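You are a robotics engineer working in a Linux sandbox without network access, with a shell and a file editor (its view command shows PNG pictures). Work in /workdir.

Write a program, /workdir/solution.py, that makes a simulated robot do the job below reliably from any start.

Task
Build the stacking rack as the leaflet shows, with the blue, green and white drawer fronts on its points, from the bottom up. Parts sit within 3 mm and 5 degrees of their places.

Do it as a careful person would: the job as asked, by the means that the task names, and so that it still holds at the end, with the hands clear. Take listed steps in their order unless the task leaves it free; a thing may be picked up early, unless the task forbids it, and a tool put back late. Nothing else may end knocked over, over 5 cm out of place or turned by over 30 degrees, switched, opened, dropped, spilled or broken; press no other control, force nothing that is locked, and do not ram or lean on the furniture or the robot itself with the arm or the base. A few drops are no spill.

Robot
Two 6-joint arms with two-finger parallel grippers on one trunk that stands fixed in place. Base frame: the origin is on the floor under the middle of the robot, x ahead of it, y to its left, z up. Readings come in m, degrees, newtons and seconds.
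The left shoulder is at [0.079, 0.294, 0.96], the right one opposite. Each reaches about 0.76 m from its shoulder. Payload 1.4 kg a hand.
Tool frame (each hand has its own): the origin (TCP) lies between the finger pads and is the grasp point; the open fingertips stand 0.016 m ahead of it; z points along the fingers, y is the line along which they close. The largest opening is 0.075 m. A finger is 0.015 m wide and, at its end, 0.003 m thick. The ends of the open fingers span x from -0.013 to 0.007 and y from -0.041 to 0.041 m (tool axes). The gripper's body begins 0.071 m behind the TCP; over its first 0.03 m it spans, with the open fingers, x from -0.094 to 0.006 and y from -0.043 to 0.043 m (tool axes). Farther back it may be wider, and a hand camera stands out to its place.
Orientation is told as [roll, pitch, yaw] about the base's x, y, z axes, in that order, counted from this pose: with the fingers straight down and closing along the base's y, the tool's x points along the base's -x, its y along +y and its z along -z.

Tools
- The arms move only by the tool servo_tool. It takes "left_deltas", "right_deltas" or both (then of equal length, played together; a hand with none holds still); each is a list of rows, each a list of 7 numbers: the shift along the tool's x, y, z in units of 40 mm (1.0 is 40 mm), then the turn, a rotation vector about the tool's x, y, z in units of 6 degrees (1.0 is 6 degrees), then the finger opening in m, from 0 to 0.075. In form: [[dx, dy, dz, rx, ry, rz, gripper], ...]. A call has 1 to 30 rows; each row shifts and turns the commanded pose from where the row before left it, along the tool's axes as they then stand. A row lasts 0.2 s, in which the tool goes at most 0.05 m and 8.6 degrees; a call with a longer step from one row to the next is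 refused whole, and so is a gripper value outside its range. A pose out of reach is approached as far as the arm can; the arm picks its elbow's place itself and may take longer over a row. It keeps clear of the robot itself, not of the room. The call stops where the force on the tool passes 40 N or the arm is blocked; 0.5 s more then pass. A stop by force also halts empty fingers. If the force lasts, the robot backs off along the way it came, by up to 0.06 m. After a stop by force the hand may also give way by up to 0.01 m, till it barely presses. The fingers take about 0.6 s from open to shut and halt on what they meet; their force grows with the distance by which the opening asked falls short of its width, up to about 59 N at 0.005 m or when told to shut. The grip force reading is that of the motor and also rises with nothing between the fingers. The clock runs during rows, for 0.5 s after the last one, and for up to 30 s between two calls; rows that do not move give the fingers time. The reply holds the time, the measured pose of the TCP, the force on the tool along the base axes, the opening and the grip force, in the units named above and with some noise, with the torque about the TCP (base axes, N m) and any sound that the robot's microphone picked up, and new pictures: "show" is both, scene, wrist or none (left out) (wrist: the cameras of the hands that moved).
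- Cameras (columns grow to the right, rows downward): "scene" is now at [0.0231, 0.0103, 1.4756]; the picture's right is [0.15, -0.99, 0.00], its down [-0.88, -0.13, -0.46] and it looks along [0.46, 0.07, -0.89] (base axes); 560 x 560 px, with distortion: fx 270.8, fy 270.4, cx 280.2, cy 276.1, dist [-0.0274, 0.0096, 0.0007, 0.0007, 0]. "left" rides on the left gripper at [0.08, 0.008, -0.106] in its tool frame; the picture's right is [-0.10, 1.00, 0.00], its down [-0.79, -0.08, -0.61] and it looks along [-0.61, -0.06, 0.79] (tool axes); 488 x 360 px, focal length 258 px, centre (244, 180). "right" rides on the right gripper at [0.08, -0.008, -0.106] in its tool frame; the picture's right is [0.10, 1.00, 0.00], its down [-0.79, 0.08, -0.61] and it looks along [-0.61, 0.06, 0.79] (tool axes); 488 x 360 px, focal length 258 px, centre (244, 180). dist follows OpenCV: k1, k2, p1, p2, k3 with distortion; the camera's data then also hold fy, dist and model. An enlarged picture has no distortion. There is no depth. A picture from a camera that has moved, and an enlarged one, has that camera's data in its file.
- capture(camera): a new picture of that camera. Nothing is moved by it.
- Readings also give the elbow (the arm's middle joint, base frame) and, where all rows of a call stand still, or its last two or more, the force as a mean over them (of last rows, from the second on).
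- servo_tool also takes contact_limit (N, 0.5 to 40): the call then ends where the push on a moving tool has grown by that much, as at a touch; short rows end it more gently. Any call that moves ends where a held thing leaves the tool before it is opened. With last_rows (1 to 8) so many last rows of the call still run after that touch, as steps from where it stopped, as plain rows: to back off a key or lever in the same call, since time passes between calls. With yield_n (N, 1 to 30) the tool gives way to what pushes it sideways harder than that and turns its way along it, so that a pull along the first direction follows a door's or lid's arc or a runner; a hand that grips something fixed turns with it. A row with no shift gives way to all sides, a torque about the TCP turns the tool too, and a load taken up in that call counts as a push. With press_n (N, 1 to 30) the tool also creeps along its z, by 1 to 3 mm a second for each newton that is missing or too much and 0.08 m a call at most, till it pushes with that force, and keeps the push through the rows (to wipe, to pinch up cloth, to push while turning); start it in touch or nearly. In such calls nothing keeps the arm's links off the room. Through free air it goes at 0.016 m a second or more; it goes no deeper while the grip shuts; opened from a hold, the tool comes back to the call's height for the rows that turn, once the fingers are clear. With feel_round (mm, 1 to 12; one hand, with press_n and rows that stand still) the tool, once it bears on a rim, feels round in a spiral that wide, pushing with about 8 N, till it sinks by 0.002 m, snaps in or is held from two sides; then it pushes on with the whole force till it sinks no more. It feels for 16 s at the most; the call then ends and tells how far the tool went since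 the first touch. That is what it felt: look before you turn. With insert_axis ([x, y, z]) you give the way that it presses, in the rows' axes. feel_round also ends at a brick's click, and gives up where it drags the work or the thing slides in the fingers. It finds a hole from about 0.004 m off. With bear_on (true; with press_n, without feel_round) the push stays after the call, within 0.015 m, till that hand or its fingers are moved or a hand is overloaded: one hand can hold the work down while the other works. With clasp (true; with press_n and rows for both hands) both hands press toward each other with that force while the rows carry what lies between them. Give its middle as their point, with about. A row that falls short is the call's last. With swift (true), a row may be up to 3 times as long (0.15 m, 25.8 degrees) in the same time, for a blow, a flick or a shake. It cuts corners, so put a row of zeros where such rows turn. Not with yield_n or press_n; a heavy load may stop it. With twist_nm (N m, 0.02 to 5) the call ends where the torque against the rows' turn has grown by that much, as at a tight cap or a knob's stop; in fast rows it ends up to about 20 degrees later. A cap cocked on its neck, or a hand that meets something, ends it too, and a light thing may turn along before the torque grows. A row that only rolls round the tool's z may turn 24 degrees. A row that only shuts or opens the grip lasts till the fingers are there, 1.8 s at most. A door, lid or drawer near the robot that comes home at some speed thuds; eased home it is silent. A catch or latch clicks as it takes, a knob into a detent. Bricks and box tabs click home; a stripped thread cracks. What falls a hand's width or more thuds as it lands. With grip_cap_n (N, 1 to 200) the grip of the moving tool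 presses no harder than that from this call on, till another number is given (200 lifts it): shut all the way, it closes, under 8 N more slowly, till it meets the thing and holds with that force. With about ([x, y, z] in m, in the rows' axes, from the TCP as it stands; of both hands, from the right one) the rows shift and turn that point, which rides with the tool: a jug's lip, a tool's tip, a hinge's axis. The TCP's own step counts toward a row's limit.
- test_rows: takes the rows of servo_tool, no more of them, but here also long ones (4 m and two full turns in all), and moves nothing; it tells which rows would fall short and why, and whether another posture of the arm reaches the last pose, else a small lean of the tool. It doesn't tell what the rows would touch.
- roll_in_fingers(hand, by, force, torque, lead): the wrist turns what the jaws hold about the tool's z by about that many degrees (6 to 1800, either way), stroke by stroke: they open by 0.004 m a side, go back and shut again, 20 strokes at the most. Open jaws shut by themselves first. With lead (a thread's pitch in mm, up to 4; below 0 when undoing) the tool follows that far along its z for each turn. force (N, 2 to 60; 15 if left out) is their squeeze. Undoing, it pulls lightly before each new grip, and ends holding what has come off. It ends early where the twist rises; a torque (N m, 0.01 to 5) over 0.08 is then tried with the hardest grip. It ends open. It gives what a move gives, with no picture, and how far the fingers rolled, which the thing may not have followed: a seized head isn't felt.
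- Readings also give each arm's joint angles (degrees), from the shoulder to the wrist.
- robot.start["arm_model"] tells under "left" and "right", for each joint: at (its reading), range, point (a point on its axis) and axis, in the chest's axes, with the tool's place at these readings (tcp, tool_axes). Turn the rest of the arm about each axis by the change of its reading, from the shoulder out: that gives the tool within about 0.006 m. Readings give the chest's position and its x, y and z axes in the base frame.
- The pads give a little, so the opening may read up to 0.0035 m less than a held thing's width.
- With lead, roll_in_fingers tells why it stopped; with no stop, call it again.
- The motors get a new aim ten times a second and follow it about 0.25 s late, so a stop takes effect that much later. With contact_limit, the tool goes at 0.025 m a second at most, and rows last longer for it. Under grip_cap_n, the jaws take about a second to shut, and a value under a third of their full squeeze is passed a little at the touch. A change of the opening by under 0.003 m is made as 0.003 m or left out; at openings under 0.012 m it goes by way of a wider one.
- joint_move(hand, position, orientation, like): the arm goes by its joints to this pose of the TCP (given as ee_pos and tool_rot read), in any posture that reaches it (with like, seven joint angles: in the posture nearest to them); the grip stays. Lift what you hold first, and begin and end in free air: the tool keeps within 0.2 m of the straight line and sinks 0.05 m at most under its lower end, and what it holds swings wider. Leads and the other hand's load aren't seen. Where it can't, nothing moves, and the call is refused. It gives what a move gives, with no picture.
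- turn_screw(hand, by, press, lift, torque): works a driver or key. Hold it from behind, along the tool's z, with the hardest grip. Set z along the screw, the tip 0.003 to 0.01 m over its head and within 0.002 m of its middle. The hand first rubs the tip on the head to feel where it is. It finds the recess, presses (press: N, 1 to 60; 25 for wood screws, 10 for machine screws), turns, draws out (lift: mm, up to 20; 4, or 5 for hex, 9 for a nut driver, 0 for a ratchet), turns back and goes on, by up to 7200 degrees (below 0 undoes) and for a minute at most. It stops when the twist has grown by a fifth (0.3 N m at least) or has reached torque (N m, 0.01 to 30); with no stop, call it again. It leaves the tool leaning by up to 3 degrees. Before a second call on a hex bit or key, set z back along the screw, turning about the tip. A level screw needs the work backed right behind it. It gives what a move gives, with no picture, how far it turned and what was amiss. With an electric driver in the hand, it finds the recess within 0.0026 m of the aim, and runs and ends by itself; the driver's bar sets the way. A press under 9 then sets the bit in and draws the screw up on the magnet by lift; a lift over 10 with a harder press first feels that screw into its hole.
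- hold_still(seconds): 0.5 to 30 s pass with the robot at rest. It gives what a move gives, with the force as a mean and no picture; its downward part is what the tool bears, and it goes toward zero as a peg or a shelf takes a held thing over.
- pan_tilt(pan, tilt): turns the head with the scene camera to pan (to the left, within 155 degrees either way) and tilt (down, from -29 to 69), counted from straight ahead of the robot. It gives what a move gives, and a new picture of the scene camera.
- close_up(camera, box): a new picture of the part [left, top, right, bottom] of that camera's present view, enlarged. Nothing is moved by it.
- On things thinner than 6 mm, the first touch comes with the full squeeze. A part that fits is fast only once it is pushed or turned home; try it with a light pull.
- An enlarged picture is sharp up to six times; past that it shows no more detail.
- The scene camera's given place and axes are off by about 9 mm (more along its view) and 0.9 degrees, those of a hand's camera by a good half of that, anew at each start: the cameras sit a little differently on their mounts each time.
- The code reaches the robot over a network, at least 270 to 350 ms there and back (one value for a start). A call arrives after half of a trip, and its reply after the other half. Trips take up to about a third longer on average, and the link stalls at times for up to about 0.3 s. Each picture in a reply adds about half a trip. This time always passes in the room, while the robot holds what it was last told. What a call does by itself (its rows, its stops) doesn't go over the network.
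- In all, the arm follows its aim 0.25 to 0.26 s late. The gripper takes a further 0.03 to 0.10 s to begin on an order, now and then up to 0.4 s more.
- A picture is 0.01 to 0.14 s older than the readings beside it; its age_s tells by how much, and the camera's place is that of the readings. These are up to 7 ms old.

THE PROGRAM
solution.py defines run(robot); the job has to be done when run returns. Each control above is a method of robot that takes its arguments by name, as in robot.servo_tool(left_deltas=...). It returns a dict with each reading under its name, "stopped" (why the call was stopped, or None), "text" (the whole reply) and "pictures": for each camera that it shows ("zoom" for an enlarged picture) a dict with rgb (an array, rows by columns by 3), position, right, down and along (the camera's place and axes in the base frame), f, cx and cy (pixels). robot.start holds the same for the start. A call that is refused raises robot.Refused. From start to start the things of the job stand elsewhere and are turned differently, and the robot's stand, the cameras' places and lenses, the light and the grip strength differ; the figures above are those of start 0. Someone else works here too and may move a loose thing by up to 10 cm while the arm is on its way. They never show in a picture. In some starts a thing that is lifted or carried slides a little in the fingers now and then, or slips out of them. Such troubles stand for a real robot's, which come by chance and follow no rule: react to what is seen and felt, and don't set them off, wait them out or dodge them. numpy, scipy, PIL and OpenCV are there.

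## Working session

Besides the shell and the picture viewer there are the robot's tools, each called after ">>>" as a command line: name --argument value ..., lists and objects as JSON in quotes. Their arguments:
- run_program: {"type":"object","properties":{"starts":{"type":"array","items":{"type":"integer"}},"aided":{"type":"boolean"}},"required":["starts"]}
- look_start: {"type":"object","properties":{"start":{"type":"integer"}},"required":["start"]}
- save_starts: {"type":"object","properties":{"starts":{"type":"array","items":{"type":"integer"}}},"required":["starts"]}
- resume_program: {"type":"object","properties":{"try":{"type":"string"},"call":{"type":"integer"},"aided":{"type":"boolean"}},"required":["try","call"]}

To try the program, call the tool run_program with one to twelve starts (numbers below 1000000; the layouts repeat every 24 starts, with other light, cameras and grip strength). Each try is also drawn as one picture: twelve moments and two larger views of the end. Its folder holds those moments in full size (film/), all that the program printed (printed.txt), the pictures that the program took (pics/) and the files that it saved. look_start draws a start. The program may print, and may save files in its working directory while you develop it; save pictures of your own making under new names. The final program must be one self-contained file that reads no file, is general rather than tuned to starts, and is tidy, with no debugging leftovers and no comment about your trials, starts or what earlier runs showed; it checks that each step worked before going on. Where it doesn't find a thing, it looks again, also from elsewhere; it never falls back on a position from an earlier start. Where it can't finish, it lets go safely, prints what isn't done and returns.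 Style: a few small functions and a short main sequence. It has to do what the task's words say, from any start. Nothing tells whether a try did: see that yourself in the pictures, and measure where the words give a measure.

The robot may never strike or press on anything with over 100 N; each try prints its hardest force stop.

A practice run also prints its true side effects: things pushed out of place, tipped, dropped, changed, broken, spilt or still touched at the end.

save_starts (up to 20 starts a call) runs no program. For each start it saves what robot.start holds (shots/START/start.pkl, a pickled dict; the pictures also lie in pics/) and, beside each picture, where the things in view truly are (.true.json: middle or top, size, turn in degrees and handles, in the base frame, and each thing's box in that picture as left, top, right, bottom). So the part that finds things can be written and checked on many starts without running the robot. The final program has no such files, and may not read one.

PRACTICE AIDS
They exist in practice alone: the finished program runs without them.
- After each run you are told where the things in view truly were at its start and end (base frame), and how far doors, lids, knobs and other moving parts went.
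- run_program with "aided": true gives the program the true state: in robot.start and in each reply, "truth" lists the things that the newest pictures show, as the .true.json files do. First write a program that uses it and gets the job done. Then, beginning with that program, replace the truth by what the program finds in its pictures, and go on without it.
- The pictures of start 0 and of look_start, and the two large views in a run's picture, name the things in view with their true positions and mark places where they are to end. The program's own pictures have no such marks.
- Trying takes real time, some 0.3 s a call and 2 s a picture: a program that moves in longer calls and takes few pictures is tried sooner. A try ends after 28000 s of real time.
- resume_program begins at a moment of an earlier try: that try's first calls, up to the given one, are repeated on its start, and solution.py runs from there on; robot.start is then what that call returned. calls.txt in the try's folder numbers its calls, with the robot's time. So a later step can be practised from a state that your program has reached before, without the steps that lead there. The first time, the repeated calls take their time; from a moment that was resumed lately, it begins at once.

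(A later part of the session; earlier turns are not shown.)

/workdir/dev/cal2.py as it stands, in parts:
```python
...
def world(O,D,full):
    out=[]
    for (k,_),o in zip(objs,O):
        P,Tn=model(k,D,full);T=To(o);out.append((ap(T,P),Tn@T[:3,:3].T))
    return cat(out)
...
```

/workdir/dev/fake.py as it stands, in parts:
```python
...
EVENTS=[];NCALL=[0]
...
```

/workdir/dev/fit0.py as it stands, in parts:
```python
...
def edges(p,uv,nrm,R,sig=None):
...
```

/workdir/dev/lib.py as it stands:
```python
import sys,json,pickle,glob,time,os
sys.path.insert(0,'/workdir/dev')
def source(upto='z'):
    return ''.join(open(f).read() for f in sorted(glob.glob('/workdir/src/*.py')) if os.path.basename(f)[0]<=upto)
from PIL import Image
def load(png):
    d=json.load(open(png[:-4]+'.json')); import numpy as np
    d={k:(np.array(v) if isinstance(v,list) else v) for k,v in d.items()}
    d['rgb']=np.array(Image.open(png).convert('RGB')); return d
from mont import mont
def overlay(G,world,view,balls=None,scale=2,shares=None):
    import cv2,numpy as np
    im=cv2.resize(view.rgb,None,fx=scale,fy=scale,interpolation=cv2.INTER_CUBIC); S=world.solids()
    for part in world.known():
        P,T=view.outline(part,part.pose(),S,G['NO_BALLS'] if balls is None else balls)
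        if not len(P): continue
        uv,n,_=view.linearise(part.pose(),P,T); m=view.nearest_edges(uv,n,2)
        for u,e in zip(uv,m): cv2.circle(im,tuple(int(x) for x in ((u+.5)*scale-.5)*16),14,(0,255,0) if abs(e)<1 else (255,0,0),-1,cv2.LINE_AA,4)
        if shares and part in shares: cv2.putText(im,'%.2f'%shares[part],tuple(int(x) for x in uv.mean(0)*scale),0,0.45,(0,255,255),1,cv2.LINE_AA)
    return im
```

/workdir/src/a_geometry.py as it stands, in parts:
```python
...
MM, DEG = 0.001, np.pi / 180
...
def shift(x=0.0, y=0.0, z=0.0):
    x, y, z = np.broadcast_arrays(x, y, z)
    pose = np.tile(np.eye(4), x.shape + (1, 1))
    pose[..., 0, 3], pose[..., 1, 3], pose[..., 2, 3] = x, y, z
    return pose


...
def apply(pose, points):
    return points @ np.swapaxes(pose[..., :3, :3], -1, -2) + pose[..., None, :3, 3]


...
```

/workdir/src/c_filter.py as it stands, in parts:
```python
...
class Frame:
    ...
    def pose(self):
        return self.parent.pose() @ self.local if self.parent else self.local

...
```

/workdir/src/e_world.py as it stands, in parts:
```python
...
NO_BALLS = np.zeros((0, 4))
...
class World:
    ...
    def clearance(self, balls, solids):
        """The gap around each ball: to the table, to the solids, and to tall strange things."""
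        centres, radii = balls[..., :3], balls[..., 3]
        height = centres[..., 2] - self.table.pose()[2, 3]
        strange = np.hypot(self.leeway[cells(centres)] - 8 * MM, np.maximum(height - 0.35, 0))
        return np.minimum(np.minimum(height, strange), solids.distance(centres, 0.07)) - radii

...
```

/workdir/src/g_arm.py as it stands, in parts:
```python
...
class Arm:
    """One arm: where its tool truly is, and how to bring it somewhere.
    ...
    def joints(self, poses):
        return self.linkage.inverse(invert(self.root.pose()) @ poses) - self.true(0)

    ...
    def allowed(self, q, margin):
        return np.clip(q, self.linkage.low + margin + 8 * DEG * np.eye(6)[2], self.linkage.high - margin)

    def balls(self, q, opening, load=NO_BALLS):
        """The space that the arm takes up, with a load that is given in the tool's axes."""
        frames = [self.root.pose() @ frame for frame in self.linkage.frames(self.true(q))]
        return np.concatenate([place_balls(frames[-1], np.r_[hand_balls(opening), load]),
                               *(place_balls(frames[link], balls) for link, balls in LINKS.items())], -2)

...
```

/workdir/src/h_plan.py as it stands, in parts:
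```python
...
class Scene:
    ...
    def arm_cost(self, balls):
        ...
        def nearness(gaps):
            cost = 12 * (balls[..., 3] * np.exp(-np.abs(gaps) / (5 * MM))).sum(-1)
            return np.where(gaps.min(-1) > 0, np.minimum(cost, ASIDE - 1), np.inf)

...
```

```bash
cd /workdir; cat src/j_job.py; cat dev/hooks.py dev/build.py
```

```text
# ---------------------------------------------------------------- the job

# Postures for learning an arm's errors: turn aside, distance, height, pitch, side tilt, roll.
SIGHTS = [(0, 0.30, 0.24, 0, 0, 0), (-20, 0.38, 0.19, 10, 15, 45), (20, 0.38, 0.19, 10, -15, -45),
          (0, 0.48, 0.17, 25, 0, 0), (0, 0.28, 0.15, 20, 0, 0)]


class Job:
    """Decides what to do next. Each move's method does one thing, and gives True once nothing is left to do."""

    def __init__(self, robot):
        self.robot, self.world, self.head = robot, World(), None
        self.arms = [Arm(robot, self.world, side) for side in ('left', 'right')]
        self.base, self.site = self.world.base, None
        self.groups = leaflet()
        self.steps = [step for group in self.groups for step in group]
        self.random, self.failures = np.random.default_rng(0), 0

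    # Looking

    def park(self, *but):
        for arm in self.arms:
            if arm not in but and np.abs(arm.q - arm.home).max() > 8 * DEG:
                arm.travel(arm.home)

    def survey(self):
        """Looks over the table with the head, drops what is not in its place, and seeks what is missing."""
        world, first = self.world, self.head is None
        self.park()
        if first:
            self.robot.pan_tilt(pan=12, tilt=57)
        view = head_view(self.robot, world, self.head)
        self.head = view.camera
        for part, share in world.observe(view, limit=2).items():
            part.found = part.fitted or share > 0.4
        for name in LOOKS:
            if first and name == 'post' and self.base.found:
                map_table(world, view)
                detect(world, view, name)
                map_table(world, view)
            detect(world, view, name)
        for part in world.parts:
            part.misses = 0

    def calibrate(self, arm):
        """Looks at the parts from several postures, which tells the arm's and its camera's errors."""
        places = np.array([part.pose()[:2, 3] for part in self.world.known()]) - arm.linkage.hub[:2]
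        ahead = bearing((places / norm(places)[:, None] ** 4).sum(0))
        self.park(arm)
        for aside, distance, height, pitch, tilt, roll in SIGHTS:
            pose = (shift(*arm.linkage.hub[:2], self.world.table.pose()[2, 3] + height) @ turn(2, ahead + aside * DEG)
                    @ shift(distance) @ turn(1, np.pi - pitch * DEG) @ turn(0, tilt * DEG) @ turn(2, roll * DEG))
            arm.look(arm.travel(arm.joints(pose), show=True), limit=0.7)

    # Weighing the choices

    def scene(self, part, keep=()):
        """Everything but the part; loose parts can be put aside unless they are to be kept."""
        movable = self.world.loose(part, *keep)
        return Scene(self.world, [other.placed() for other in self.world.known(part, *movable)], movable)

    def rack_pose(self):
        return self.base.pose() if self.site is None else self.site

    def rack(self, last):
        """The rack as it will stand when that step's turn has come."""
        earlier = self.steps[:self.steps.index(last)]
        return [(self.base.shape, self.rack_pose()), *((SHAPES[step.kind], self.rack_pose() @ step.seat) for step in earlier)]

    def last_step(self, part):
        return [step for step in self.steps if step.name == part.name][-1]

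    def picks(self, part, scene, grips=None):
        """The costs of taking the part; after failures they are shuffled a little, so that other ways get tried."""
        costs = grip_costs(self.arms, grips or GRIPS[part.kind], part.pose(), scene, taking=True)
        return costs + 0.6 * self.failures * self.random.random(costs.shape)

    def seat_costs(self, step, scene):
        pose = shift(z=step.drop) @ self.rack_pose() @ step.seat
        return grip_costs(self.arms, GRIPS[step.kind], pose, scene, rise=step.depth - step.drop + 0.014, gape=step.gape)

    def find_spot(self, part, grips, picks, avoid=NO_BALLS, step=None):
        """The best place on the table for the part: the cost of getting it there and onward, the pose, the hold."""
        step = step or self.last_step(part)
        others = [other.placed() for other in self.world.known(part)]
        now, later = Scene(self.world, others), Scene(self.world, others + self.rack(step))
        seats = np.minimum(self.seat_costs(step, Scene(self.world, self.rack(step))).min(1, keepdims=True), ASIDE + 2)
        spots, gaps = free_spots(self.world, part.shape, later.fixed, avoid, self.random)

        def costs(i, now=None, later=None):
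            there = grip_costs(self.arms, grips, spots[i], now, useful=picks.min(1)).min(-2, keepdims=True)
            onward = (grip_costs(self.arms, GRIPS[part.kind], spots[i], later, taking=True) + seats).min()
            return picks + there + onward + 3 * np.exp(-gaps[i] / 0.015)

        rough = np.array([costs(i).min() for i in range(len(spots))])
        best = np.inf, None, None
        for i in np.argsort(rough)[:60]:
            if rough[i] < best[0] - 0.4:
                hold = Hold(self.arms, grips, costs(i, now, later))
                best = min(best, (hold.cost, spots[i], hold), key=lambda option: option[0])
        return best

    def plan_pull(self, rail, scene):
        """The best way to rake the rail into reach: cost, hold on the tie, tie, point, heading, way, space."""
        shares, pulls = np.linspace(0, 1, 5), []
        for arm, point in itertools.product(self.arms, np.array(POINTS) * MM):
            out = (rail.pose() @ shift(point))[:2, 3] - arm.linkage.hub[:2]
            for aside, length in itertools.product((-60, -30, 0, 30, 60), (0.05, 0.1, 0.16)) if norm(out) < 0.85 else ():
                way = -length * turn(2, bearing(out) + aside * DEG)[:3, 0]
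                poses = trail(rail.pose(), point, way, shares)
                swept = ground(rail.shape, poses[:, 1:].reshape(-1, 4, 4), 10 * MM)
                cost = scene.ground_cost(swept) + 5 * length + abs(aside) / 90
                if np.isfinite(cost):
                    cost += np.mean([min(grip_costs(self.arms, GRIPS['rail'], pose, scene, True).min(), 3 * ASIDE)
                                     for pose in poses[:, -1]])
                    pulls.append((cost, arm, point, bearing(out), way, swept))
        best = (np.inf,)
        for tie in (part for part in self.world.loose() if part.kind == 'tie'):
            picks = self.picks(tie, self.scene(tie, [rail]), RAKES)
            rest = Scene(self.world, scene.placed, [part for part in scene.movable if part is not tie])
            for cost, arm, point, ahead, way, swept in sorted(pulls, key=lambda option: option[0]):
                for heading in ahead + np.array([0, -25, 25]) * DEG if cost + picks.min() < best[0] else ():
                    ties = shift(*np.outer(way, shares)) @ hook_pose(rail.pose(), point, heading)
                    held = place_balls(ties, tie.shape.ground + [0, 0, 0, 3 * MM])
                    costs = grip_costs(self.arms, RAKES, ties, rest)[:, :, :1].max(0) + picks
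                    costs[1 - self.arms.index(arm)] = np.inf
                    hold = Hold(self.arms, RAKES, costs + cost + rest.ground_cost(held.reshape(-1, 4)))
                    if hold.cost < best[0]:
                        space = np.r_[swept, held.reshape(-1, 4), hold.space(ties @ hold.turn)]
                        best = hold.cost, hold, tie, point, heading, way, space
        return best

    def plan_site(self):
        """The best way to bring the base where all seats are in easy reach: the site, the hold, the space."""
        start, scene, grips = self.base.pose(), self.scene(self.base), GRIPS['base']
        hub = self.world.table.pose() @ shift(*self.arms[0].linkage.hub[:2])
        ahead = hub @ shift(np.arange(0.34, 0.53, 0.02)[:, None]) @ turn(2, np.arange(0, 180, 7.5) * DEG)
        sites = hub @ turn(2, np.arange(-40, 13, 3)[:, None, None] * DEG) @ invert(hub) @ ahead
        costs = np.broadcast_to(2 * self.site_costs(ahead), sites.shape[:-2]).ravel()
        paths = slide(start, sites.reshape(-1, 4, 4)[costs < 3], np.linspace(0, 1, 7))
        costs = costs[costs < 3] + 6 * norm((paths[:, -1] - start)[:, :3, 3]) + norm((paths[:, -1] - start)[:, :3, 0])
        costs += [scene.ground_cost(ground(self.base.shape, path[1:], 14 * MM)) / 2 for path in paths]
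        picks, best = self.picks(self.base, scene), (np.inf,)
        for i in np.argsort(costs)[:200]:
            if costs[i] + picks.min() < best[0] - 0.3:
                along = grip_costs(self.arms, grips, paths[i, 2::2], scene, useful=picks.min(1)).max(0)
                hold = Hold(self.arms, grips, costs[i] + picks + along)
                if hold.cost < best[0]:
                    best = hold.cost, paths[i, -1], hold, np.r_[hold.space(paths[i]), ground(self.base.shape, paths[i, 1:], 14 * MM)]
        return best

    def site_costs(self, sites):
        """How awkward the hardest of the top seats is, for each pose of the base."""
        worst = 0
        for step in self.steps[-5:]:
            grips = GRIPS[step.kind]
            costs = grip_costs(self.arms[:1], grips, sites @ step.seat, rise=step.depth + 0.014) + grips.costs
            worst = np.maximum(worst, costs.min((-3, -2, -1)))
        return worst

    # Moves

    def clear(self, scene, space, keep, avoid=NO_BALLS):
        """Puts aside one of the parts that stand in the space. Gives True if there was none."""
        blockers = scene.blockers(space)
        if blockers:
            part = min(blockers, key=lambda part: self.picks(part, self.scene(part, keep)).min())
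            self.put_aside(part, keep, np.r_[avoid, space])
        return not blockers

    def put_aside(self, part, keep=(), avoid=NO_BALLS, step=None):
        scene = self.scene(part, keep)
        picks = self.picks(part, scene)
        if not np.isfinite(picks.min()):
            return self.rake(part, keep, avoid)
        cost, spot, hold = self.find_spot(part, GRIPS[part.kind], picks, avoid, step)
        if not np.isfinite(cost):
            raise Trouble(f'there is no room to put the {part.name} aside')
        if self.clear(scene, hold.entry_space(part.pose()), (*keep, part), avoid):
            self.park(hold.arm)
            take(hold, part)
            set_down(hold.arm, spot)

    def lay_down(self, arm, avoid=NO_BALLS):
        """Puts what the arm holds on the best free spot."""
        part = arm.held
        grips = Grips(part.kind, len(GRIPS[part.kind].turns), [(invert(part.local), np.eye(4)[None], arm.width, arm.width, 0.0)])
        picks = np.where([[[other is arm]] for other in self.arms], 0, np.inf)
        cost, spot, _ = self.find_spot(part, grips, picks, avoid)
        if not np.isfinite(cost):
            raise Trouble(f'there is no room to put the {part.name} down')
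        set_down(arm, spot)

    def rake(self, rail, keep=(), avoid=NO_BALLS):
        """Pulls a rail that is out of reach nearer, with a tie for a hook."""
        plan = self.plan_pull(rail, self.scene(rail, keep)) if rail.kind == 'rail' else (np.inf,)
        if not np.isfinite(plan[0]):
            raise Trouble(f'a {rail.name} is out of reach')
        _, hold, tie, point, heading, way, space = plan
        if self.clear(self.scene(tie, (*keep, rail)), np.r_[space, hold.entry_space(tie.pose())], (*keep, rail, tie), avoid):
            self.park(hold.arm)
            take(hold, tie)
            pull(hold.arm, rail, point, heading, way)
            self.lay_down(hold.arm, np.r_[avoid, space])

    def move_base(self):
        """Slides the base to where the arm reaches all of its seats."""
        self.site = None
        if self.site_costs(self.base.pose()) < 1.2:
            return True
        plan = self.plan_site()
        if not np.isfinite(plan[0]):
            raise Trouble('the base cannot be brought into reach')
        _, self.site, hold, space = plan
        if self.clear(self.scene(self.base), space, ()):
            self.park(hold.arm)
            drag(hold, self.base, self.site)

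    def cut_off(self, part):
        """Whether the growing rack will stand in the way of fetching the part."""
        scene = Scene(self.world, self.rack(self.last_step(part)))
        return (grip_costs(self.arms, GRIPS[part.kind], part.pose(), scene, taking=True).min() > ASIDE
                and (part.kind != 'rail' or self.plan_pull(part, scene)[0] > 2.5 * ASIDE))

    def rescue(self):
        """Moves a part away that the growing rack would cut off."""
        part = next(filter(self.cut_off, self.world.loose()), None)
        return part is None or self.put_aside(part)

    def fit(self, group):
        """Works toward the group's next step, the farthest first."""
        left = [step for step in group if not step.part]
        if not left:
            return True
        step = max(left, key=lambda step: norm((self.base.pose() @ step.seat)[:2, 3] - self.arms[0].linkage.hub[:2]))
        stock = [part for part in self.world.loose() if part.name == step.name]
        if not stock:
            raise Trouble(f'no {step.name} is to be seen')
        grips, options = GRIPS[step.kind], []
        later = Scene(self.world, self.rack(self.last_step(stock[0])))
        for part in stock:
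            scene = self.scene(part)
            picks, seats = self.picks(part, scene), self.seat_costs(step, scene)
            hold = Hold(self.arms, grips, picks + seats.min(1, keepdims=True))
            urgent = grip_costs(self.arms, grips, part.pose(), later, taking=True).min() > ASIDE
            cost = min(hold.cost, picks.min() + ASIDE + 1.5) - 2 * urgent
            options.append((cost, part, scene, hold, Hold(self.arms, grips, hold.only(seats)), picks.min()))
        cost, part, scene, hold, seated, pick = min(options, key=lambda option: option[0])
        if not np.isfinite(cost):
            return self.rake(min(stock, key=lambda part: min(norm(part.pose()[:2, 3] - arm.linkage.hub[:2]) for arm in self.arms)))
        if hold.cost > pick + ASIDE + 1.5:
            return self.put_aside(part, step=step)
        space = np.r_[hold.entry_space(part.pose()), seated.space(shift(z=step.drop) @ self.base.pose() @ step.seat, step.gape)]
        if self.clear(scene, space, (part,)):
            self.park(hold.arm)
            take(hold, part)
            self.mount(hold.arm, step)

    def mount(self, arm, step):
        """Puts the held part on the rack, and sees that it sits right."""
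        part, base = arm.held, self.base
        self.world.belief.loosen(base, spread(0.4, 0.4, 0, 0, 0, 0.15))
        seat = put(arm, base, step.seat, 1.4 * MM, step.depth, step.drop, step.gape)
        release(arm, base, seat, UNSURE, step.gape)
        aside, height = misfit(part, base.pose() @ seat)
        if part.kind in ('rail', 'tie') and aside < 2.5 * MM and height > 2 * MM:
            hold = Hold(self.arms, PRESSES, self.picks(part, self.scene(part, self.world.parts), PRESSES))
            if np.isfinite(hold.cost):
                self.park(hold.arm)
                press(hold, part, base.pose() @ seat)
                aside, height = misfit(part, base.pose() @ seat)
        if aside > 2 * MM or height > 2 * MM:
            raise Trouble(f'the {part.name} does not sit right')
        if step.depth:
            part.attach(base, base.pose() @ seat, PINNED, base.pose() @ seat)
        step.part, part.fitted, self.failures = part, True, 0

    def recover(self):
        """Frees the hands after a move that failed, and looks again."""
        for arm in self.arms:
            if arm.held and arm.width < 5 * MM:
                arm.held.found, arm.held = False, None
            if np.abs(arm.q - arm.home).max() > 8 * DEG:
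                arm.rise(0.04)
            if arm.held:
                self.lay_down(arm)

    def repeat(self, move, *arguments):
        """Makes the move until nothing is left for it to do."""
        for _ in range(30):
            try:
                if self.failures:
                    self.recover()
                if any(part.misses > 1 or not part.found for part in self.world.parts if not part.fitted):
                    self.survey()
                if move(*arguments):
                    return
            except (Trouble, self.robot.Refused) as trouble:
                print(trouble)
                self.failures += 1
                if self.failures > 6:
                    raise
        raise Trouble('the work makes no headway')


def run(robot):
    job = Job(robot)
    job.survey()
    for arm in job.arms[::-1]:
        job.calibrate(arm)
    build(job)


def build(job):
    if not job.steps[0].part:
        job.repeat(job.move_base)
    for group in job.groups:
        if group is not job.groups[0]:
            job.repeat(job.rescue)
        job.repeat(job.fit, group)
    job.park()


# ======================= development hooks
import pickle as _pk, time as _tm, os as _os, traceback as _tb
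np.set_printoptions(precision=2, suppress=True, linewidth=200)
_LOG = open('dev.log', 'w') if not globals().get('REPLAY') else None
def log(*a):
    print('[%d]' % Rec.n, *a, file=_LOG, flush=True)
class Rec:
    n = 0
    def __init__(s, robot):
        s._r = robot; s.start = robot.start; s.Refused = robot.Refused; s.truth = robot.start.get('truth')
        s._f = open('calls.pkl', 'wb') if not globals().get('REPLAY') else None
        s._save('start', {}, robot.start); Rec.me = s
    def _save(s, name, k, r):
        if s._f:
            r = dict(r)
            if 'pictures' in r: r['pictures'] = {c: {a: b for a, b in p.items() if a != 'rgb'} for c, p in r['pictures'].items()}
            _pk.dump((name, k, r), s._f); s._f.flush()
    def __getattr__(s, name):
        def f(**k):
            r = getattr(s._r, name)(**k); Rec.n += 1; s._save(name, k, r); s.last = r
            if r.get('truth'): s.truth = r['truth']
            if r.get('stopped') or 'sound' in r.get('text', ''): log('STOP/SOUND', r.get('stopped'), [l for l in r['text'].split('\n') if 'sound' in l])
            return r
        return f
_observe = World.observe
def observe(self, view, balls=NO_BALLS, doubts=(), limit=0.5):
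    before = view.camera.pose(); held = [p for p in self.known() if isinstance(p.parent, Arm)]; hb = [p.local for p in held]
    out = _observe(self, view, balls, doubts, limit); d = to_step(invert(before) @ view.camera.pose())
    log('  see cam%.1fmm/%.2f' % (norm(d[:3]) / MM, norm(d[3:]) / DEG), ' '.join('%s%s:%.2f' % ('*' * (p in doubts), tag(p), s) for p, s in out.items()),
        *['inhand %s' % (to_step(invert(b) @ p.local) / [MM, MM, MM, DEG, DEG, DEG]).round(1) for p, b in zip(held, hb)])
    if globals().get('ON_VIEW'): ON_VIEW(self, view, balls, out)
    return out
World.observe = observe
def tag(p): return p.name[:2] + str(p.slot.start // 6 - 1)
class _P(_pk.Pickler):
    def persistent_id(s, o):
        if isinstance(o, type) and globals().get(o.__name__) is o: return o.__name__
        if isinstance(o, Rec): return 'ROBOT'
class _U(_pk.Unpickler):
    def persistent_load(s, i): return getattr(Rec, 'me', None) if i == 'ROBOT' else globals()[i]
def snapshot(job):
    if not globals().get('REPLAY'):
        _os.makedirs('snap', exist_ok=True)
        with open('snap/%04d.pkl' % (Rec.n + Rec.base), 'wb') as f: _P(f).dump(job)
def restore(path):
    with open(path, 'rb') as f: return _U(f).load()
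Rec.base = 0
import sys
from lib import source
s=source()
for f in sys.argv[1:]: s+=open('/workdir/dev/'+f).read()
open('/workdir/solution.py','w').write(s)
```

```bash
cd /workdir/dev; cat lib.py sim.py fake.py off.py x4.py x5.py replay.py relayout.py; ls ../runs | tail -30; ls ../runs/013*/ | head -30
```

```text
import sys,json,pickle,glob,time,os
sys.path.insert(0,'/workdir/dev')
def source(upto='z'):
    return ''.join(open(f).read() for f in sorted(glob.glob('/workdir/src/*.py')) if os.path.basename(f)[0]<=upto)
from PIL import Image
def load(png):
    d=json.load(open(png[:-4]+'.json')); import numpy as np
    d={k:(np.array(v) if isinstance(v,list) else v) for k,v in d.items()}
    d['rgb']=np.array(Image.open(png).convert('RGB')); return d
from mont import mont
def overlay(G,world,view,balls=None,scale=2,shares=None):
    import cv2,numpy as np
    im=cv2.resize(view.rgb,None,fx=scale,fy=scale,interpolation=cv2.INTER_CUBIC); S=world.solids()
    for part in world.known():
        P,T=view.outline(part,part.pose(),S,G['NO_BALLS'] if balls is None else balls)
        if not len(P): continue
        uv,n,_=view.linearise(part.pose(),P,T); m=view.nearest_edges(uv,n,2)
        for u,e in zip(uv,m): cv2.circle(im,tuple(int(x) for x in ((u+.5)*scale-.5)*16),14,(0,255,0) if abs(e)<1 else (255,0,0),-1,cv2.LINE_AA,4)
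        if shares and part in shares: cv2.putText(im,'%.2f'%shares[part],tuple(int(x) for x in uv.mean(0)*scale),0,0.45,(0,255,255),1,cv2.LINE_AA)
    return im
from off import *
import traceback
def one(G,job,name,pic=True):
    G['EVENTS'].clear(); G['NCALL'][0]=0; ims=[]; t=time.process_time(); G['print']=lambda *a:G['EVENTS'].append('!!'+str(a[0]))
    class R: Refused=KeyError
    job.robot=R; rep=job.repeat
    def repeat(move,*a):
        try: rep(move,*a)
        finally:
            if pic and (move.__name__=='move_base' or move.__name__=='rescue' and sum(bool(s.part) for s in job.steps)==2): ims.append(draw(G,job.world,[] if job.site is None else [(job.base,job.site)]))
    job.repeat=repeat; ok='OK'
    try: G['build'](job)
    except G['Trouble'] as e: ok='FAIL'
    print(name,ok,'%.0fs'%(time.process_time()-t),sum(bool(s.part) for s in job.steps),'relays',G['EVENTS'].count('>table'),' '.join(G['EVENTS']),flush=True)
    ims.append(draw(G,job.world)); return ims
if __name__=='__main__':
    G=env('fake.py'); ims=[]
    for i in map(int,sys.argv[1:]): pickle.dump(one(G,layout(G,i),i),open(f'/tmp/sim{i}.pkl','wb'))
class _All(dict):
    def get(s,k,d=None): return 1.0
EVENTS=[];NCALL=[0]
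def _drive(self,path,opening=None,rest=1,show=False):
    NCALL[0]+=1
    if len(path): self.q=self.allowed(np.array(path[-1]),0.3*DEG)
    if opening is not None: self.opening=opening; self.width=opening if opening>0 else getattr(self,'want',0)
    return {}
Arm.drive=_drive; Arm.look=lambda *a,**k:_All()
def _hover(self,goal,learning): return self.drive([self.joints(goal)])
Arm.hover=_hover
Job.survey=lambda self:None
def _wrap(name,text):
    f=globals()[name]
    def g(*a,**k):
        EVENTS.append(text(*a,**k)); return f(*a,**k)
    globals()[name]=g
def _t(hold,part):
    hold.arm.want=hold.width; return '%s:%s(%.1f%s)'%(hold.arm.side[0].upper(),tag(part),hold.cost,'s'*int(hold.span>hold.width))
_wrap('clasp',_t); _wrap('set_down',lambda arm,spot:'>table'); _wrap('pull',lambda arm,rail,p,h,way:'>PULL %s %.2f'%(tag(rail),norm(way)))
_wrap('drag',lambda hold,part,goal:'DRAG %.2f %d'%(norm((goal-part.pose())[:3,3]),(bearing(goal[:,0])-bearing(part.pose()[:,0]))/DEG))
from lib import *
import numpy as np, cv2
def env(*extra):
    G={'REPLAY':True}; exec(compile(source()+open('/workdir/dev/hooks.py').read()+''.join(open('/workdir/dev/'+f).read() for f in extra),'solution.py','exec'),G); return G
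def layout(G,i):
    return G['restore'](f'/workdir/lay/{i}.pkl')
COL={'base':(200,170,110),'blue front':(40,70,160),'green front':(90,160,100),'white front':(170,170,170),'tie':(220,50,40),'rail':(220,140,0),'post':(60,60,60)}
def draw(G,w,extra=(),S=420,circles=(0.49,0.69)):
    H,W=int(0.9*S),int(1.55*S); f=lambda p:np.c_[(0.9-p[...,1]).ravel()*S,(1.0-p[...,0]).ravel()*S].round().astype(np.int32)
    v,u=np.mgrid[:H,:W]; c=G['cells'](np.dstack([1.0-v/S,0.9-u/S])); im=np.full((H,W,3),215,np.uint8); im[w.inland[c]>0]=255; im[w.leeway[c]<=0]=(150,120,200)
    for y in(-.3,.3):
        for r in circles: cv2.circle(im,tuple(f(np.array([[.06,y]]))[0].tolist()),int(r*S),(150,200,255) if y>0 else (255,190,190),1,cv2.LINE_AA)
    for p,T,fill in [(p,p.pose(),1) for p in w.known()]+[(p,T,0) for p,T in extra]:
        s=p.shape.solids[0]; hx,hy=s[3]+s[6],s[4]+s[6]; P=f(G['apply'](T,np.array([[hx,hy,s[2]],[-hx,hy,s[2]],[-hx,-hy,s[2]],[hx,-hy,s[2]]])))
        if fill: cv2.fillPoly(im,[P],COL[p.name],cv2.LINE_AA); cv2.putText(im,str(p.slot.start//6-1),tuple((P.mean(0)+[4,-4]).astype(int).tolist()),0,0.35,(0,0,0),1,cv2.LINE_AA)
        else: cv2.polylines(im,[P],True,COL[p.name],1,cv2.LINE_AA)
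    return im
if __name__=='__main__':
    G=env(); mont([draw(G,layout(G,i).world) for i in range(12)],'/workdir/v/a.png',3,1,list(range(12)))
def run(robot):
    robot=Rec(robot); job=Job(robot); w=job.world
    view=job.first_survey(); log('missing',[p.name for p in w.parts if not p.found])
    for arm in job.arms[::-1]: job.calibrate(arm); log(arm.side,'offset',arm.offset.value/DEG)
    snapshot(job)
    print('missing',[p.name for p in w.parts if not p.found],'table',round(w.table.pose()[2,3],4))
def run(robot):
    robot=Rec(robot); job=restore('/workdir/runs/014_start75/snap/0020.pkl'); w=job.world; arm=job.arms[0]; base=w.base
    G=GRIPS['base']; c=grip_costs([arm],base,base.pose(),w.solids())[0]+G.costs
    t,g=np.unravel_index(c.argmin(),c.shape); grip=G.turns[t]@G.poses[g]; log('grip',c.min(),grip[:3,3],grip[:3,1],grip[:3,2])
    reach_for(arm,base,grip,0.01); sits=invert(arm.pose())@base.pose(); arm.grip(0.0); log('width',arm.width,robot.last['left_gripper_force'])
    start=base.pose(); U=[MM,MM,MM,DEG,DEG,DEG]
    sign=1 if (start[:3,:3]@grip[:3,3])[1]<0 else -1
    def rep(tag,want,r):
        arm.look(r,{base:base.carry(spread(6,6,3,2,2,5),base.pose())})
        log(tag,'base-want',(to_step(invert(want)@base.pose())/U).round(1),'inhand',(to_step(invert(sits)@invert(arm.pose())@base.pose())/U).round(1),'lag',(arm.lag/DEG).round(1),'F',r['left_force'],r['left_wrist_torque'],arm.width)
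    for k in list(range(1,11))+[10,10]:
        want=shift(0.003*k)@start@turn(2,sign*2.5*k*DEG)
        q=arm.joints(want@invert(sits)); r=arm.drive(arm.line(want@invert(sits),0.004),show=True); arm.lag=np.clip(arm.lag+0.7*(q-arm.q),-12*DEG,12*DEG)
        w.belief.loosen(base,spread(3,3,0.5,0.3,0.3,2)); rep('drag%d'%k,want,r)
    arm.lag*=0; r=arm.drive([arm.q],show=True); rep('relax',want,r); start=base.pose(); sits=invert(arm.pose())@base.pose()
    for k in list(range(1,7))+[6,6,6,3,1,0]:
        want=shift(z=0.003*k)@start
        q=arm.joints(want@invert(sits)); r=arm.drive(arm.line(want@invert(sits),0.004),show=True); arm.lag=np.clip(arm.lag+0.7*(q-arm.q),-12*DEG,12*DEG)
        w.belief.loosen(base,spread(1,1,3,1,1,1)); rep('lift%d'%k,want,r)
    arm.lag*=0; r=arm.drive([arm.q],show=True); arm.grip(0.025); arm.rise(0.05)
"""replay.py RUN [experiment files] ; env SHOW=call numbers, QUIET"""
from lib import *
import numpy as np
class End(BaseException): pass
class Fake:
    class Refused(Exception): pass
    def __init__(s,d):
        s.d=d;f=open(d+'/calls.pkl','rb');s.calls=[]
        try:
            while 1: s.calls.append(pickle.load(f))
        except (EOFError,pickle.UnpicklingError): pass
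        s.files={};it={c:iter(sorted(glob.glob(f'{d}/pics/*_{c}.png'),key=lambda f:int(os.path.basename(f).split('_')[0]))) for c in ('left','right','scene','zoom')}
        for n,c in enumerate(s.calls):
            for cam in c[2].get('pictures') or {}: s.files[n,cam]=next(it[cam],None)
        s.n=0;s.start=s.get(0);s.strict=True
    def get(s,n):
        r=dict(s.calls[n][2])
        if r.get('pictures'):
            r['pictures']={c:dict(p,rgb=np.array(Image.open(s.files[n,c]).convert('RGB'))) for c,p in r['pictures'].items()}
        return r
    def __getattr__(s,name):
        def f(**k):
            s.n+=1
            if s.n>=len(s.calls) or s.n>int(os.environ.get('UPTO',1e9)): raise End
            if s.calls[s.n][0]!=name or set(k)!=set(s.calls[s.n][1]) or k.get('show')!=s.calls[s.n][1].get('show'): print('DIVERGED at',s.n,name,s.calls[s.n][0]); raise End
            return s.get(s.n)
        return f
def replay(run,src=None,on_view=None,quiet=False):
    d=glob.glob(f'/workdir/runs/{run}')[0]; G={'REPLAY':True,'ON_VIEW':on_view and (lambda *a:on_view(G,*a))}
    exec(compile(src or open(d+'/solution.py').read(),'solution.py','exec'),G)
    if quiet: G['log']=lambda *a:None
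    try: G["run"](Fake(d))
    except G["Trouble"] as e: print("TROUBLE",e)
    except End: pass
    return G
if __name__=='__main__':
    show=[int(x) for x in os.environ.get('SHOW','').split()];ims=[];lab=[]
    if show: os.environ.setdefault('UPTO',str(max(show)))
    def on_view(G,world,view,balls,out):
        if G['Rec'].n in show: ims.append(overlay(G,world,view,balls,float(os.environ.get('SC',1.6)) if view.size[0]<600 else 1,out));lab.append(G['Rec'].n)
    src=source()+''.join(open('/workdir/dev/'+f).read() for f in sys.argv[2:]) if len(sys.argv)>2 else None
    replay(sys.argv[1],src,on_view,bool(os.environ.get('QUIET',show)))
    if ims: mont(ims,'/workdir/v/a.png',min(len(ims),int(os.environ.get('COLS',2))),1,lab)
"""rebuilds the layouts from the recorded surveys with the present code"""
from replay import *
src=source()+open('/workdir/dev/hooks.py').read()+'''
def run(robot):
    robot=Rec(robot); job=Job(robot); w=job.world; global JOB; JOB=job
    robot.servo_tool(left_deltas=0,show='none') ; robot.servo_tool(right_deltas=0,show='none')
    job.park=lambda *a:None; job.survey(); del job.park
    rep=robot._r
    while rep.n+1<len(rep.calls):
        rep.n+=1; r=rep.get(rep.n); arm=job.arms['right_deltas' in rep.calls[rep.n][1]]; arm.sense(r)
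        if r.get('pictures'): arm.look(r,limit=0.7)
'''
os.makedirs('/workdir/lay',exist_ok=True)
for i in map(int,sys.argv[1:]):
    G=replay(f'014_start{72+i}',src,quiet=True); job=G['JOB']
    print(i,[p.name for p in job.world.parts if not p.found],[(G['tag'](p),p.misses) for p in job.world.parts if p.misses],job.world.table.pose()[2,3].round(4))
    with open(f'/workdir/lay/{i}.pkl','wb') as f: G['_P'](f).dump(job)
006_start30
006_start31
006_start32
006_start33
006_start34
006_start35
007_start2
007_start7
008_start2
009_start1
009_start7
010_start1
011_start50
011_start57
012_start50
013_start48
013_start55
014_start72
014_start73
014_start74
014_start75
014_start76
014_start77
014_start78
014_start79
014_start80
014_start81
014_start82
014_start83
015_start75
../runs/013_start48/:
calls.pkl
calls.txt
dev.log
film
film.png
layout.pkl
maps.npz
pics
printed.txt
solution.py

../runs/013_start55/:
calls.pkl
dev.log
film
film.png
pics
printed.txt
solution.py
```

View /workdir/start0/pics/000_scene.png

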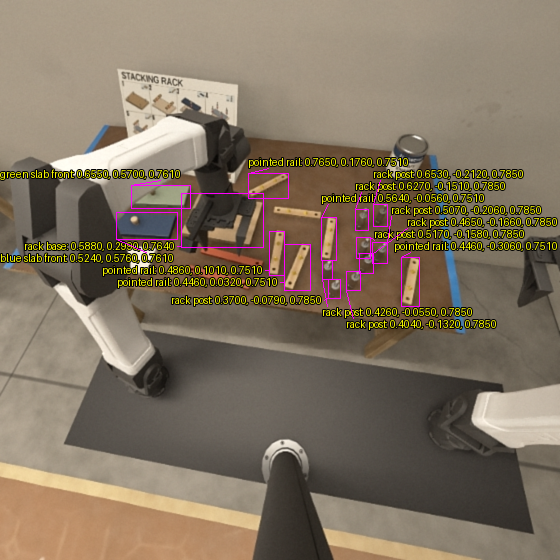

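```bash
cd /workdir/dev; python3 - <<'E'
import re
p='/workdir/src/h_plan.py'; s=open(p).read()
s=s.replace("cost = 12 * (balls[..., 3] * np.exp(-np.abs(gaps) / (5 * MM))).sum(-1)","cost = 12 * (balls[..., 3] * np.clip(1 - gaps / (16 * MM), 0, 1) ** 3).sum(-1)")
open(p,'w').write(s)
E
cat > dbgroute.py <<'E'
_route=Arm.route
def route(self,goal,opening):
    try: return _route(self,goal,opening)
    except Trouble:
        solids=self.world.solids(self.held); load=NO_BALLS
        if self.held:
            load=apply(self.held.local,self.held.shape.edges[::3,:3]); load=np.c_[load,np.full(len(load),MM)]
        for n,q in (('start',self.q),('goal',goal)):
            g=self.world.clearance(self.balls(q,opening,load),solids)
            ups=[self.world.clearance(self.balls(self.allowed(self.joints(shift(z=z)@self.pose(q)),3*DEG),opening,load),solids).min()/MM for z in (.01,.03,.06,.1,.15,.21)]
            EVENTS.append('\n   %s q%s tcp%s gap%.1f ball%d/%d ups%s'%(n,(q/DEG).round(),self.pose(q)[:3,3],g.min()/MM,g.argmin(),len(g),np.round(ups)))
        raise
Arm.route=route
E
sed -i "s/G=env('fake.py'); ims/G=env('fake.py','dbgroute.py'); ims/" sim.py
(python3 sim.py 0 4 1 2 3 5 > /tmp/a.txt 2>&1 &  python3 sim.py 6 11 7 8 9 10 > /tmp/b.txt 2>&1; wait); cat /tmp/a.txt /tmp/b.txt
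```

```text
0 OK 22s 19 relays 5 L:ti4(1.7) >table DRAG 0.05 -36 L:ba0(1.6) L:ra10(0.2) L:ra11(0.2) L:ra7(3.6s) >table L:bl1(0.0) L:po15(0.1) L:po19(0.0) L:po17(0.0) L:po12(0.2) L:ra7(0.2) L:ra9(0.4) L:gr2(0.3) L:po16(0.3) L:po14(0.5) R:po13(0.2) >table L:po13(0.0) R:po18(1.5) 
   start q[ 7. 50. 84. -6. -5. -4.] tcp[ 0.66 -0.2   0.83] gap32.0 ball168/177 ups[32. 32. 32. 32. 32. 32.] 
   goal q[56. 72. 25. 43.  5.  3.] tcp[0.42 0.24 0.86] gap-4.5 ball62/177 ups[-2.  7. 22. 32. 32. 32.] !!the right arm has no clear path >table L:po18(0.0) L:ra8(3.2s) R:ra6(3.8s) >table L:ra6(0.1) L:wh3(0.1) L:ti4(0.7) L:ti5(1.6)
4 FAIL 31s 18 relays 8 DRAG 0.01 40 L:ba0(1.7) L:ra11(0.3) L:ra10(0.2) L:bl1(0.0) L:po19(0.2) L:po13(0.1) L:po17(0.1) L:po15(0.1) L:ra7(0.4) L:ra9(0.2) L:gr2(0.4) L:po16(0.3) 
   start q[-27.  54.  69.  16.   2.  -1.] tcp[0.59 0.02 0.83] gap32.0 ball168/177 ups[32. 32. 32. 32. 32. 32.] 
   goal q[ 2. 68. 25. 64. 23. 26.] tcp[0.63 0.27 0.88] gap-5.1 ball6/177 ups[-18. -15. -11. -10.   2.  32.] !!the left arm has no clear path >table L:po14(0.3) 
   start q[-56.  56.  64.  19.  -8. -11.] tcp[ 0.4  -0.2   0.83] gap32.0 ball168/177 ups[32. 32. 32. 32. 32. 32.] 
   goal q[ 2. 68. 25. 64. 23. 26.] tcp[0.63 0.27 0.88] gap-5.1 ball6/177 ups[-18. -15. -11. -10.   2.  32.] !!the left arm has no clear path >table L:po14(0.3) 
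   start q[-23.  34. 104.   5.  20.  21.] tcp[0.49 0.07 0.83] gap21.7 ball98/177 ups[28. 32. 32. 32. 32. 32.] 
   goal q[ 2. 68. 25. 64. 23. 26.] tcp[0.63 0.27 0.88] gap-5.1 ball6/177 ups[-18. -15. -11. -10.   2.  32.] !!the left arm has no clear path >table L:po16(0.4) 
   start q[ 32.  32. 107.   2.  14.  14.] tcp[0.49 0.53 0.83] gap32.0 ball168/177 ups[32. 32. 32. 32. 32. 32.] 
   goal q[ 2. 68. 25. 64. 23. 26.] tcp[0.63 0.27 0.88] gap-5.1 ball6/177 ups[-18. -15. -11. -10.   2.  32.] !!the left arm has no clear path >table L:po16(0.3) 
   start q[ 17.  31. 109.  -0.  -9. -13.] tcp[0.52 0.45 0.83] gap32.0 ball168/177 ups[32. 32. 32. 32. 32. 32.] 
   goal q[ 2. 68. 25. 64. 23. 26.] tcp[0.63 0.27 0.88] gap-5.1 ball6/177 ups[-18. -15. -11. -10.   3.  32.] !!the left arm has no clear path >table L:po14(0.6) 
   start q[-33.  33. 107.   0.  -7. -11.] tcp[0.47 0.04 0.83] gap32.0 ball168/177 ups[32. 32. 32. 32. 32. 32.] 
   goal q[ 2. 68. 25. 64. 23. 26.] tcp[0.63 0.27 0.88] gap-5.1 ball6/177 ups[-18. -15. -11. -10.   3.  32.] !!the left arm has no clear path >table L:po14(0.6) L:po16(0.1) L:po18(0.3) L:po12(0.3) R:ra8(2.4s) >table L:ra8(0.6) R:ti4(1.5) >PULL ra6 0.10 >table L:ra6(0.5) L:wh3(0.1) L:ti5(1.0) L:ti4(0.5) 
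   start q[-15.  60.  24.  82. -34. -51.] tcp[0.58 0.22 0.95] gap-9.6 ball0/128 ups[-15. -13. -10.   1.  27.  32.] 
   goal q[-26.  27. 107.  39.  24.  66.] tcp[0.38 0.11 0.83] gap21.6 ball118/128 ups[21. 19. 23. 32. 32. 32.] !!the left arm has no clear path L:ti4(0.5) 
   start q[-15.  62.  24.  86. -34. -51.] tcp[0.56 0.23 0.93] gap-11.3 ball13/128 ups[-18. -15. -12.  -0.  18.  32.] 
   goal q[-26.  27. 107.  39.  24.  66.] tcp[0.38 0.11 0.83] gap21.6 ball118/128 ups[21. 19. 23. 32. 32. 32.] !!the left arm has no clear path L:ti4(0.6) 
   start q[-15.  63.  24.  86. -34. -51.] tcp[0.56 0.23 0.92] gap-12.7 ball21/128 ups[-22. -17. -13.  -4.  10.  32.] 
   goal q[-29.  29. 103.  42.  17.  63.] tcp[0.38 0.1  0.83] gap18.7 ball118/128 ups[18. 18. 32. 32. 32. 32.] !!the left arm has no clear path L:ti4(0.8) 
   start q[-15.  64.  24.  86. -34. -51.] tcp[0.56 0.23 0.91] gap-14.6 ball27/128 ups[-21. -18. -14. -11.   2.  32.] 
   goal q[-33.  30. 100.  42.  16.  60.] tcp[0.38 0.08 0.83] gap29.1 ball118/128 ups[28. 29. 32. 32. 32. 32.] !!the left arm has no clear path L:ti4(0.9) 
   start q[-15.  66.  24.  86. -34. -51.] tcp[0.56 0.23 0.9 ] gap-18.3 ball31/128 ups[-22. -19. -18. -12.  -0.  26.] 
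   goal q[-26.  27. 107.  39.  24.  66.] tcp[0.38 0.11 0.83] gap21.6 ball118/128 ups[21. 19. 23. 32. 32. 32.] !!the left arm has no clear path L:ti4(1.4) 
   start q[-15.  67.  24.  86. -34. -51.] tcp[0.55 0.23 0.89] gap-19.9 ball75/128 ups[-22. -23. -18. -13.  -0.  19.] 
   goal q[-26.  27. 107.  39.  24.  66.] tcp[0.38 0.11 0.83] gap21.6 ball118/128 ups[21. 19. 23. 32. 32. 32.] !!the left arm has no clear path L:ti4(0.8) 
   start q[-15.  68.  24.  86. -34. -51.] tcp[0.55 0.23 0.88] gap-21.2 ball35/128 ups[-22. -22. -23. -15.  -7.  12.] 
   goal q[-29.  29. 103.  42.  17.  63.] tcp[0.38 0.1  0.83] gap18.7 ball118/128 ups[18. 18. 32. 32. 32. 32.] !!the left arm has no clear path
1 OK 13s 19 relays 1 DRAG 0.02 34 L:ba0(1.2) L:ra11(0.2) L:ra9(0.2) L:bl1(0.0) L:po18(0.1) L:po19(0.1) L:po15(0.1) L:po17(0.3) L:ra10(0.3) L:ra7(0.8) L:gr2(0.1) L:po16(0.3) R:po14(0.3) L:po12(0.4) L:po13(0.5) R:ra6(1.3) R:ra8(1.5s) >table L:ra8(0.1) L:wh3(0.1) L:ti5(0.7) L:ti4(0.6)
2 OK 28s 19 relays 4 DRAG 0.01 27 L:ba0(1.6) L:ra11(0.2) L:ra10(0.2) L:ra9(2.5s) >table L:bl1(0.0) L:po19(0.1) L:po17(0.0) L:po18(0.0) L:po12(0.1) L:ra9(0.1) L:ra8(0.9s) L:gr2(0.3) L:po13(0.4) L:po15(0.4) R:po14(0.4) R:po16(0.2) >table L:po16(0.0) R:ra6(2.1s) >table L:ra6(0.2) R:ti5(1.3) >PULL ra7 0.16 >table L:ra7(1.6s) L:wh3(0.1) L:ti5(0.9) L:ti4(0.8)
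3 OK 15s 19 relays 1 DRAG 0.03 -44 L:ba0(1.5) L:ra10(1.5) L:ra11(0.2) L:bl1(0.0) L:po19(0.1) L:po14(0.1) L:po15(0.1) L:po17(0.1) L:ra8(0.2) L:ra9(0.1) L:gr2(0.5) L:po16(0.3) L:po12(0.4) L:po13(0.7) R:po18(0.2) >table L:po18(0.0) L:ra7(0.6) L:ra6(1.2s) L:wh3(0.1) L:ti5(0.6) L:ti4(3.3)
5 OK 34s 19 relays 2 DRAG 0.04 -40 L:ba0(1.7) L:ra10(0.3) L:ra11(0.2) L:bl1(0.1) L:po18(0.2) L:po14(0.1) L:po17(0.1) L:po15(0.2) L:ra9(0.3) L:ra7(0.2) L:gr2(0.7) L:po13(0.3) L:po12(0.3) L:po19(0.6) L:po16(0.7) L:ti5(1.8) >PULL ra6 0.16 >table L:ra6(0.5) L:ti5(1.4) >PULL ra8 0.10 >table L:ra8(0.5) L:wh3(0.1) L:ti5(0.7) L:ti4(1.9)
6 OK 21s 19 relays 4 L:ti4(0.8) >table DRAG 0.03 26 L:ba0(1.2) L:ra11(0.2) L:ra10(0.2) L:bl1(0.0) L:po16(0.1) L:po14(0.2) L:po17(0.3) L:po12(0.5) L:ra6(0.6) L:ra7(3.1s) 
   start q[ 2. 65. 51. 31. 32. 43.] tcp[0.66 0.25 0.8 ] gap-0.0 ball157/230 ups[-0. -0. -0. -0. 26. 32.] 
   goal q[-13.  -1. 126.  18. -25. -32.] tcp[0.42 0.27 0.91] gap32.0 ball221/230 ups[32. 32. 32. 32. 32. 32.] !!the left arm has no clear path >table L:ra7(0.2) L:gr2(0.1) L:po13(0.7) R:po15(0.3) R:po18(0.7) >table L:po18(0.0) R:po19(0.8) R:ra8(1.4) R:ra9(0.4) >table L:ra9(0.1) L:wh3(0.0) L:ti4(0.6) L:ti5(2.8)
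11 OK 10s 19 relays 1 L:ra10(0.2) L:ra9(0.4) L:bl1(0.0) L:po15(0.1) L:po19(0.0) L:po18(0.0) L:po13(0.0) L:ra11(0.1) R:ra6(1.5) L:gr2(0.0) L:po17(0.3) R:po14(0.1) L:po16(0.4) R:po12(0.4) R:ra7(0.8) R:ra8(3.2) 
   start q[27. 75. 38. 18. -3. -3.] tcp[0.66 0.02 0.8 ] gap32.0 ball221/230 ups[32. 32. 32. 32. 32. 32.] 
   goal q[64. 64. 25. 59. 25. 24.] tcp[0.37 0.2  0.92] gap-4.0 ball133/230 ups[ -1.  -1. -10.  -2.  16.  32.] !!the right arm has no clear path >table L:ra8(0.2) L:wh3(0.0) L:ti5(0.6) L:ti4(0.9)
7 OK 32s 19 relays 1 DRAG 0.01 -40 L:ba0(1.2) L:ra11(0.2) L:ra9(0.2) L:bl1(0.0) L:po18(0.3) L:po19(0.0) L:po16(0.0) L:po14(0.0) L:ra8(0.1) L:ra10(0.1) L:gr2(0.3) L:po12(0.3) L:po17(0.2) L:po15(0.3) L:po13(0.3) L:ra6(2.0s) R:ti5(1.4) >PULL ra7 0.16 >table L:ra7(1.1s) L:wh3(0.0) L:ti5(0.6) L:ti4(0.6)
8 OK 27s 19 relays 4 L:ra10(0.5) >table DRAG 0.21 -322 L:ba0(3.1) L:ra10(0.3) L:ra9(0.3) L:bl1(0.0) L:po19(0.2) L:po16(0.2) L:po18(0.3) L:po13(0.4) L:ra11(0.4) L:ra7(1.0) L:gr2(0.1) L:po12(0.5) L:po15(0.6) R:po17(0.4) R:po14(0.6) R:ra6(0.8) >table L:ra6(0.5) R:ti5(1.4) >PULL ra8 0.16 >table R:ra8(0.5) >table L:ra8(0.2) L:wh3(0.1) L:ti5(0.7) L:ti4(1.4)
9 OK 16s 19 relays 2 L:ra10(0.2) L:ra11(0.2) R:ti4(2.3) >PULL ra7 0.10 >table L:bl1(0.0) L:po18(0.2) L:po13(0.2) R:po12(0.0) R:po14(0.3) R:ra7(1.4) L:ra9(0.8s) L:gr2(0.1) L:po17(0.3) L:po16(0.3) R:po15(0.1) R:po19(0.4) R:ra8(0.4) R:ra6(3.0s) >table L:ra6(0.2) L:wh3(0.1) L:ti5(1.0) L:ti4(0.5)
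10 OK 26s 19 relays 2 DRAG 0.01 25 L:ba0(1.2) L:ra11(0.3) L:ra8(0.3) L:bl1(0.0) L:po16(0.1) R:po14(0.1) L:po19(0.2) R:po12(0.3) L:ra10(0.3) R:ra7(1.4) L:gr2(0.1) L:po13(0.4) R:po18(0.2) L:po15(0.7) R:po17(0.4) R:ti5(2.0) >PULL ra9 0.16 >table R:ra9(0.6) R:ti4(1.3) >PULL ra6 0.16 >table R:ra6(2.4) L:wh3(0.1) L:ti5(0.6) L:ti4(0.5)
```

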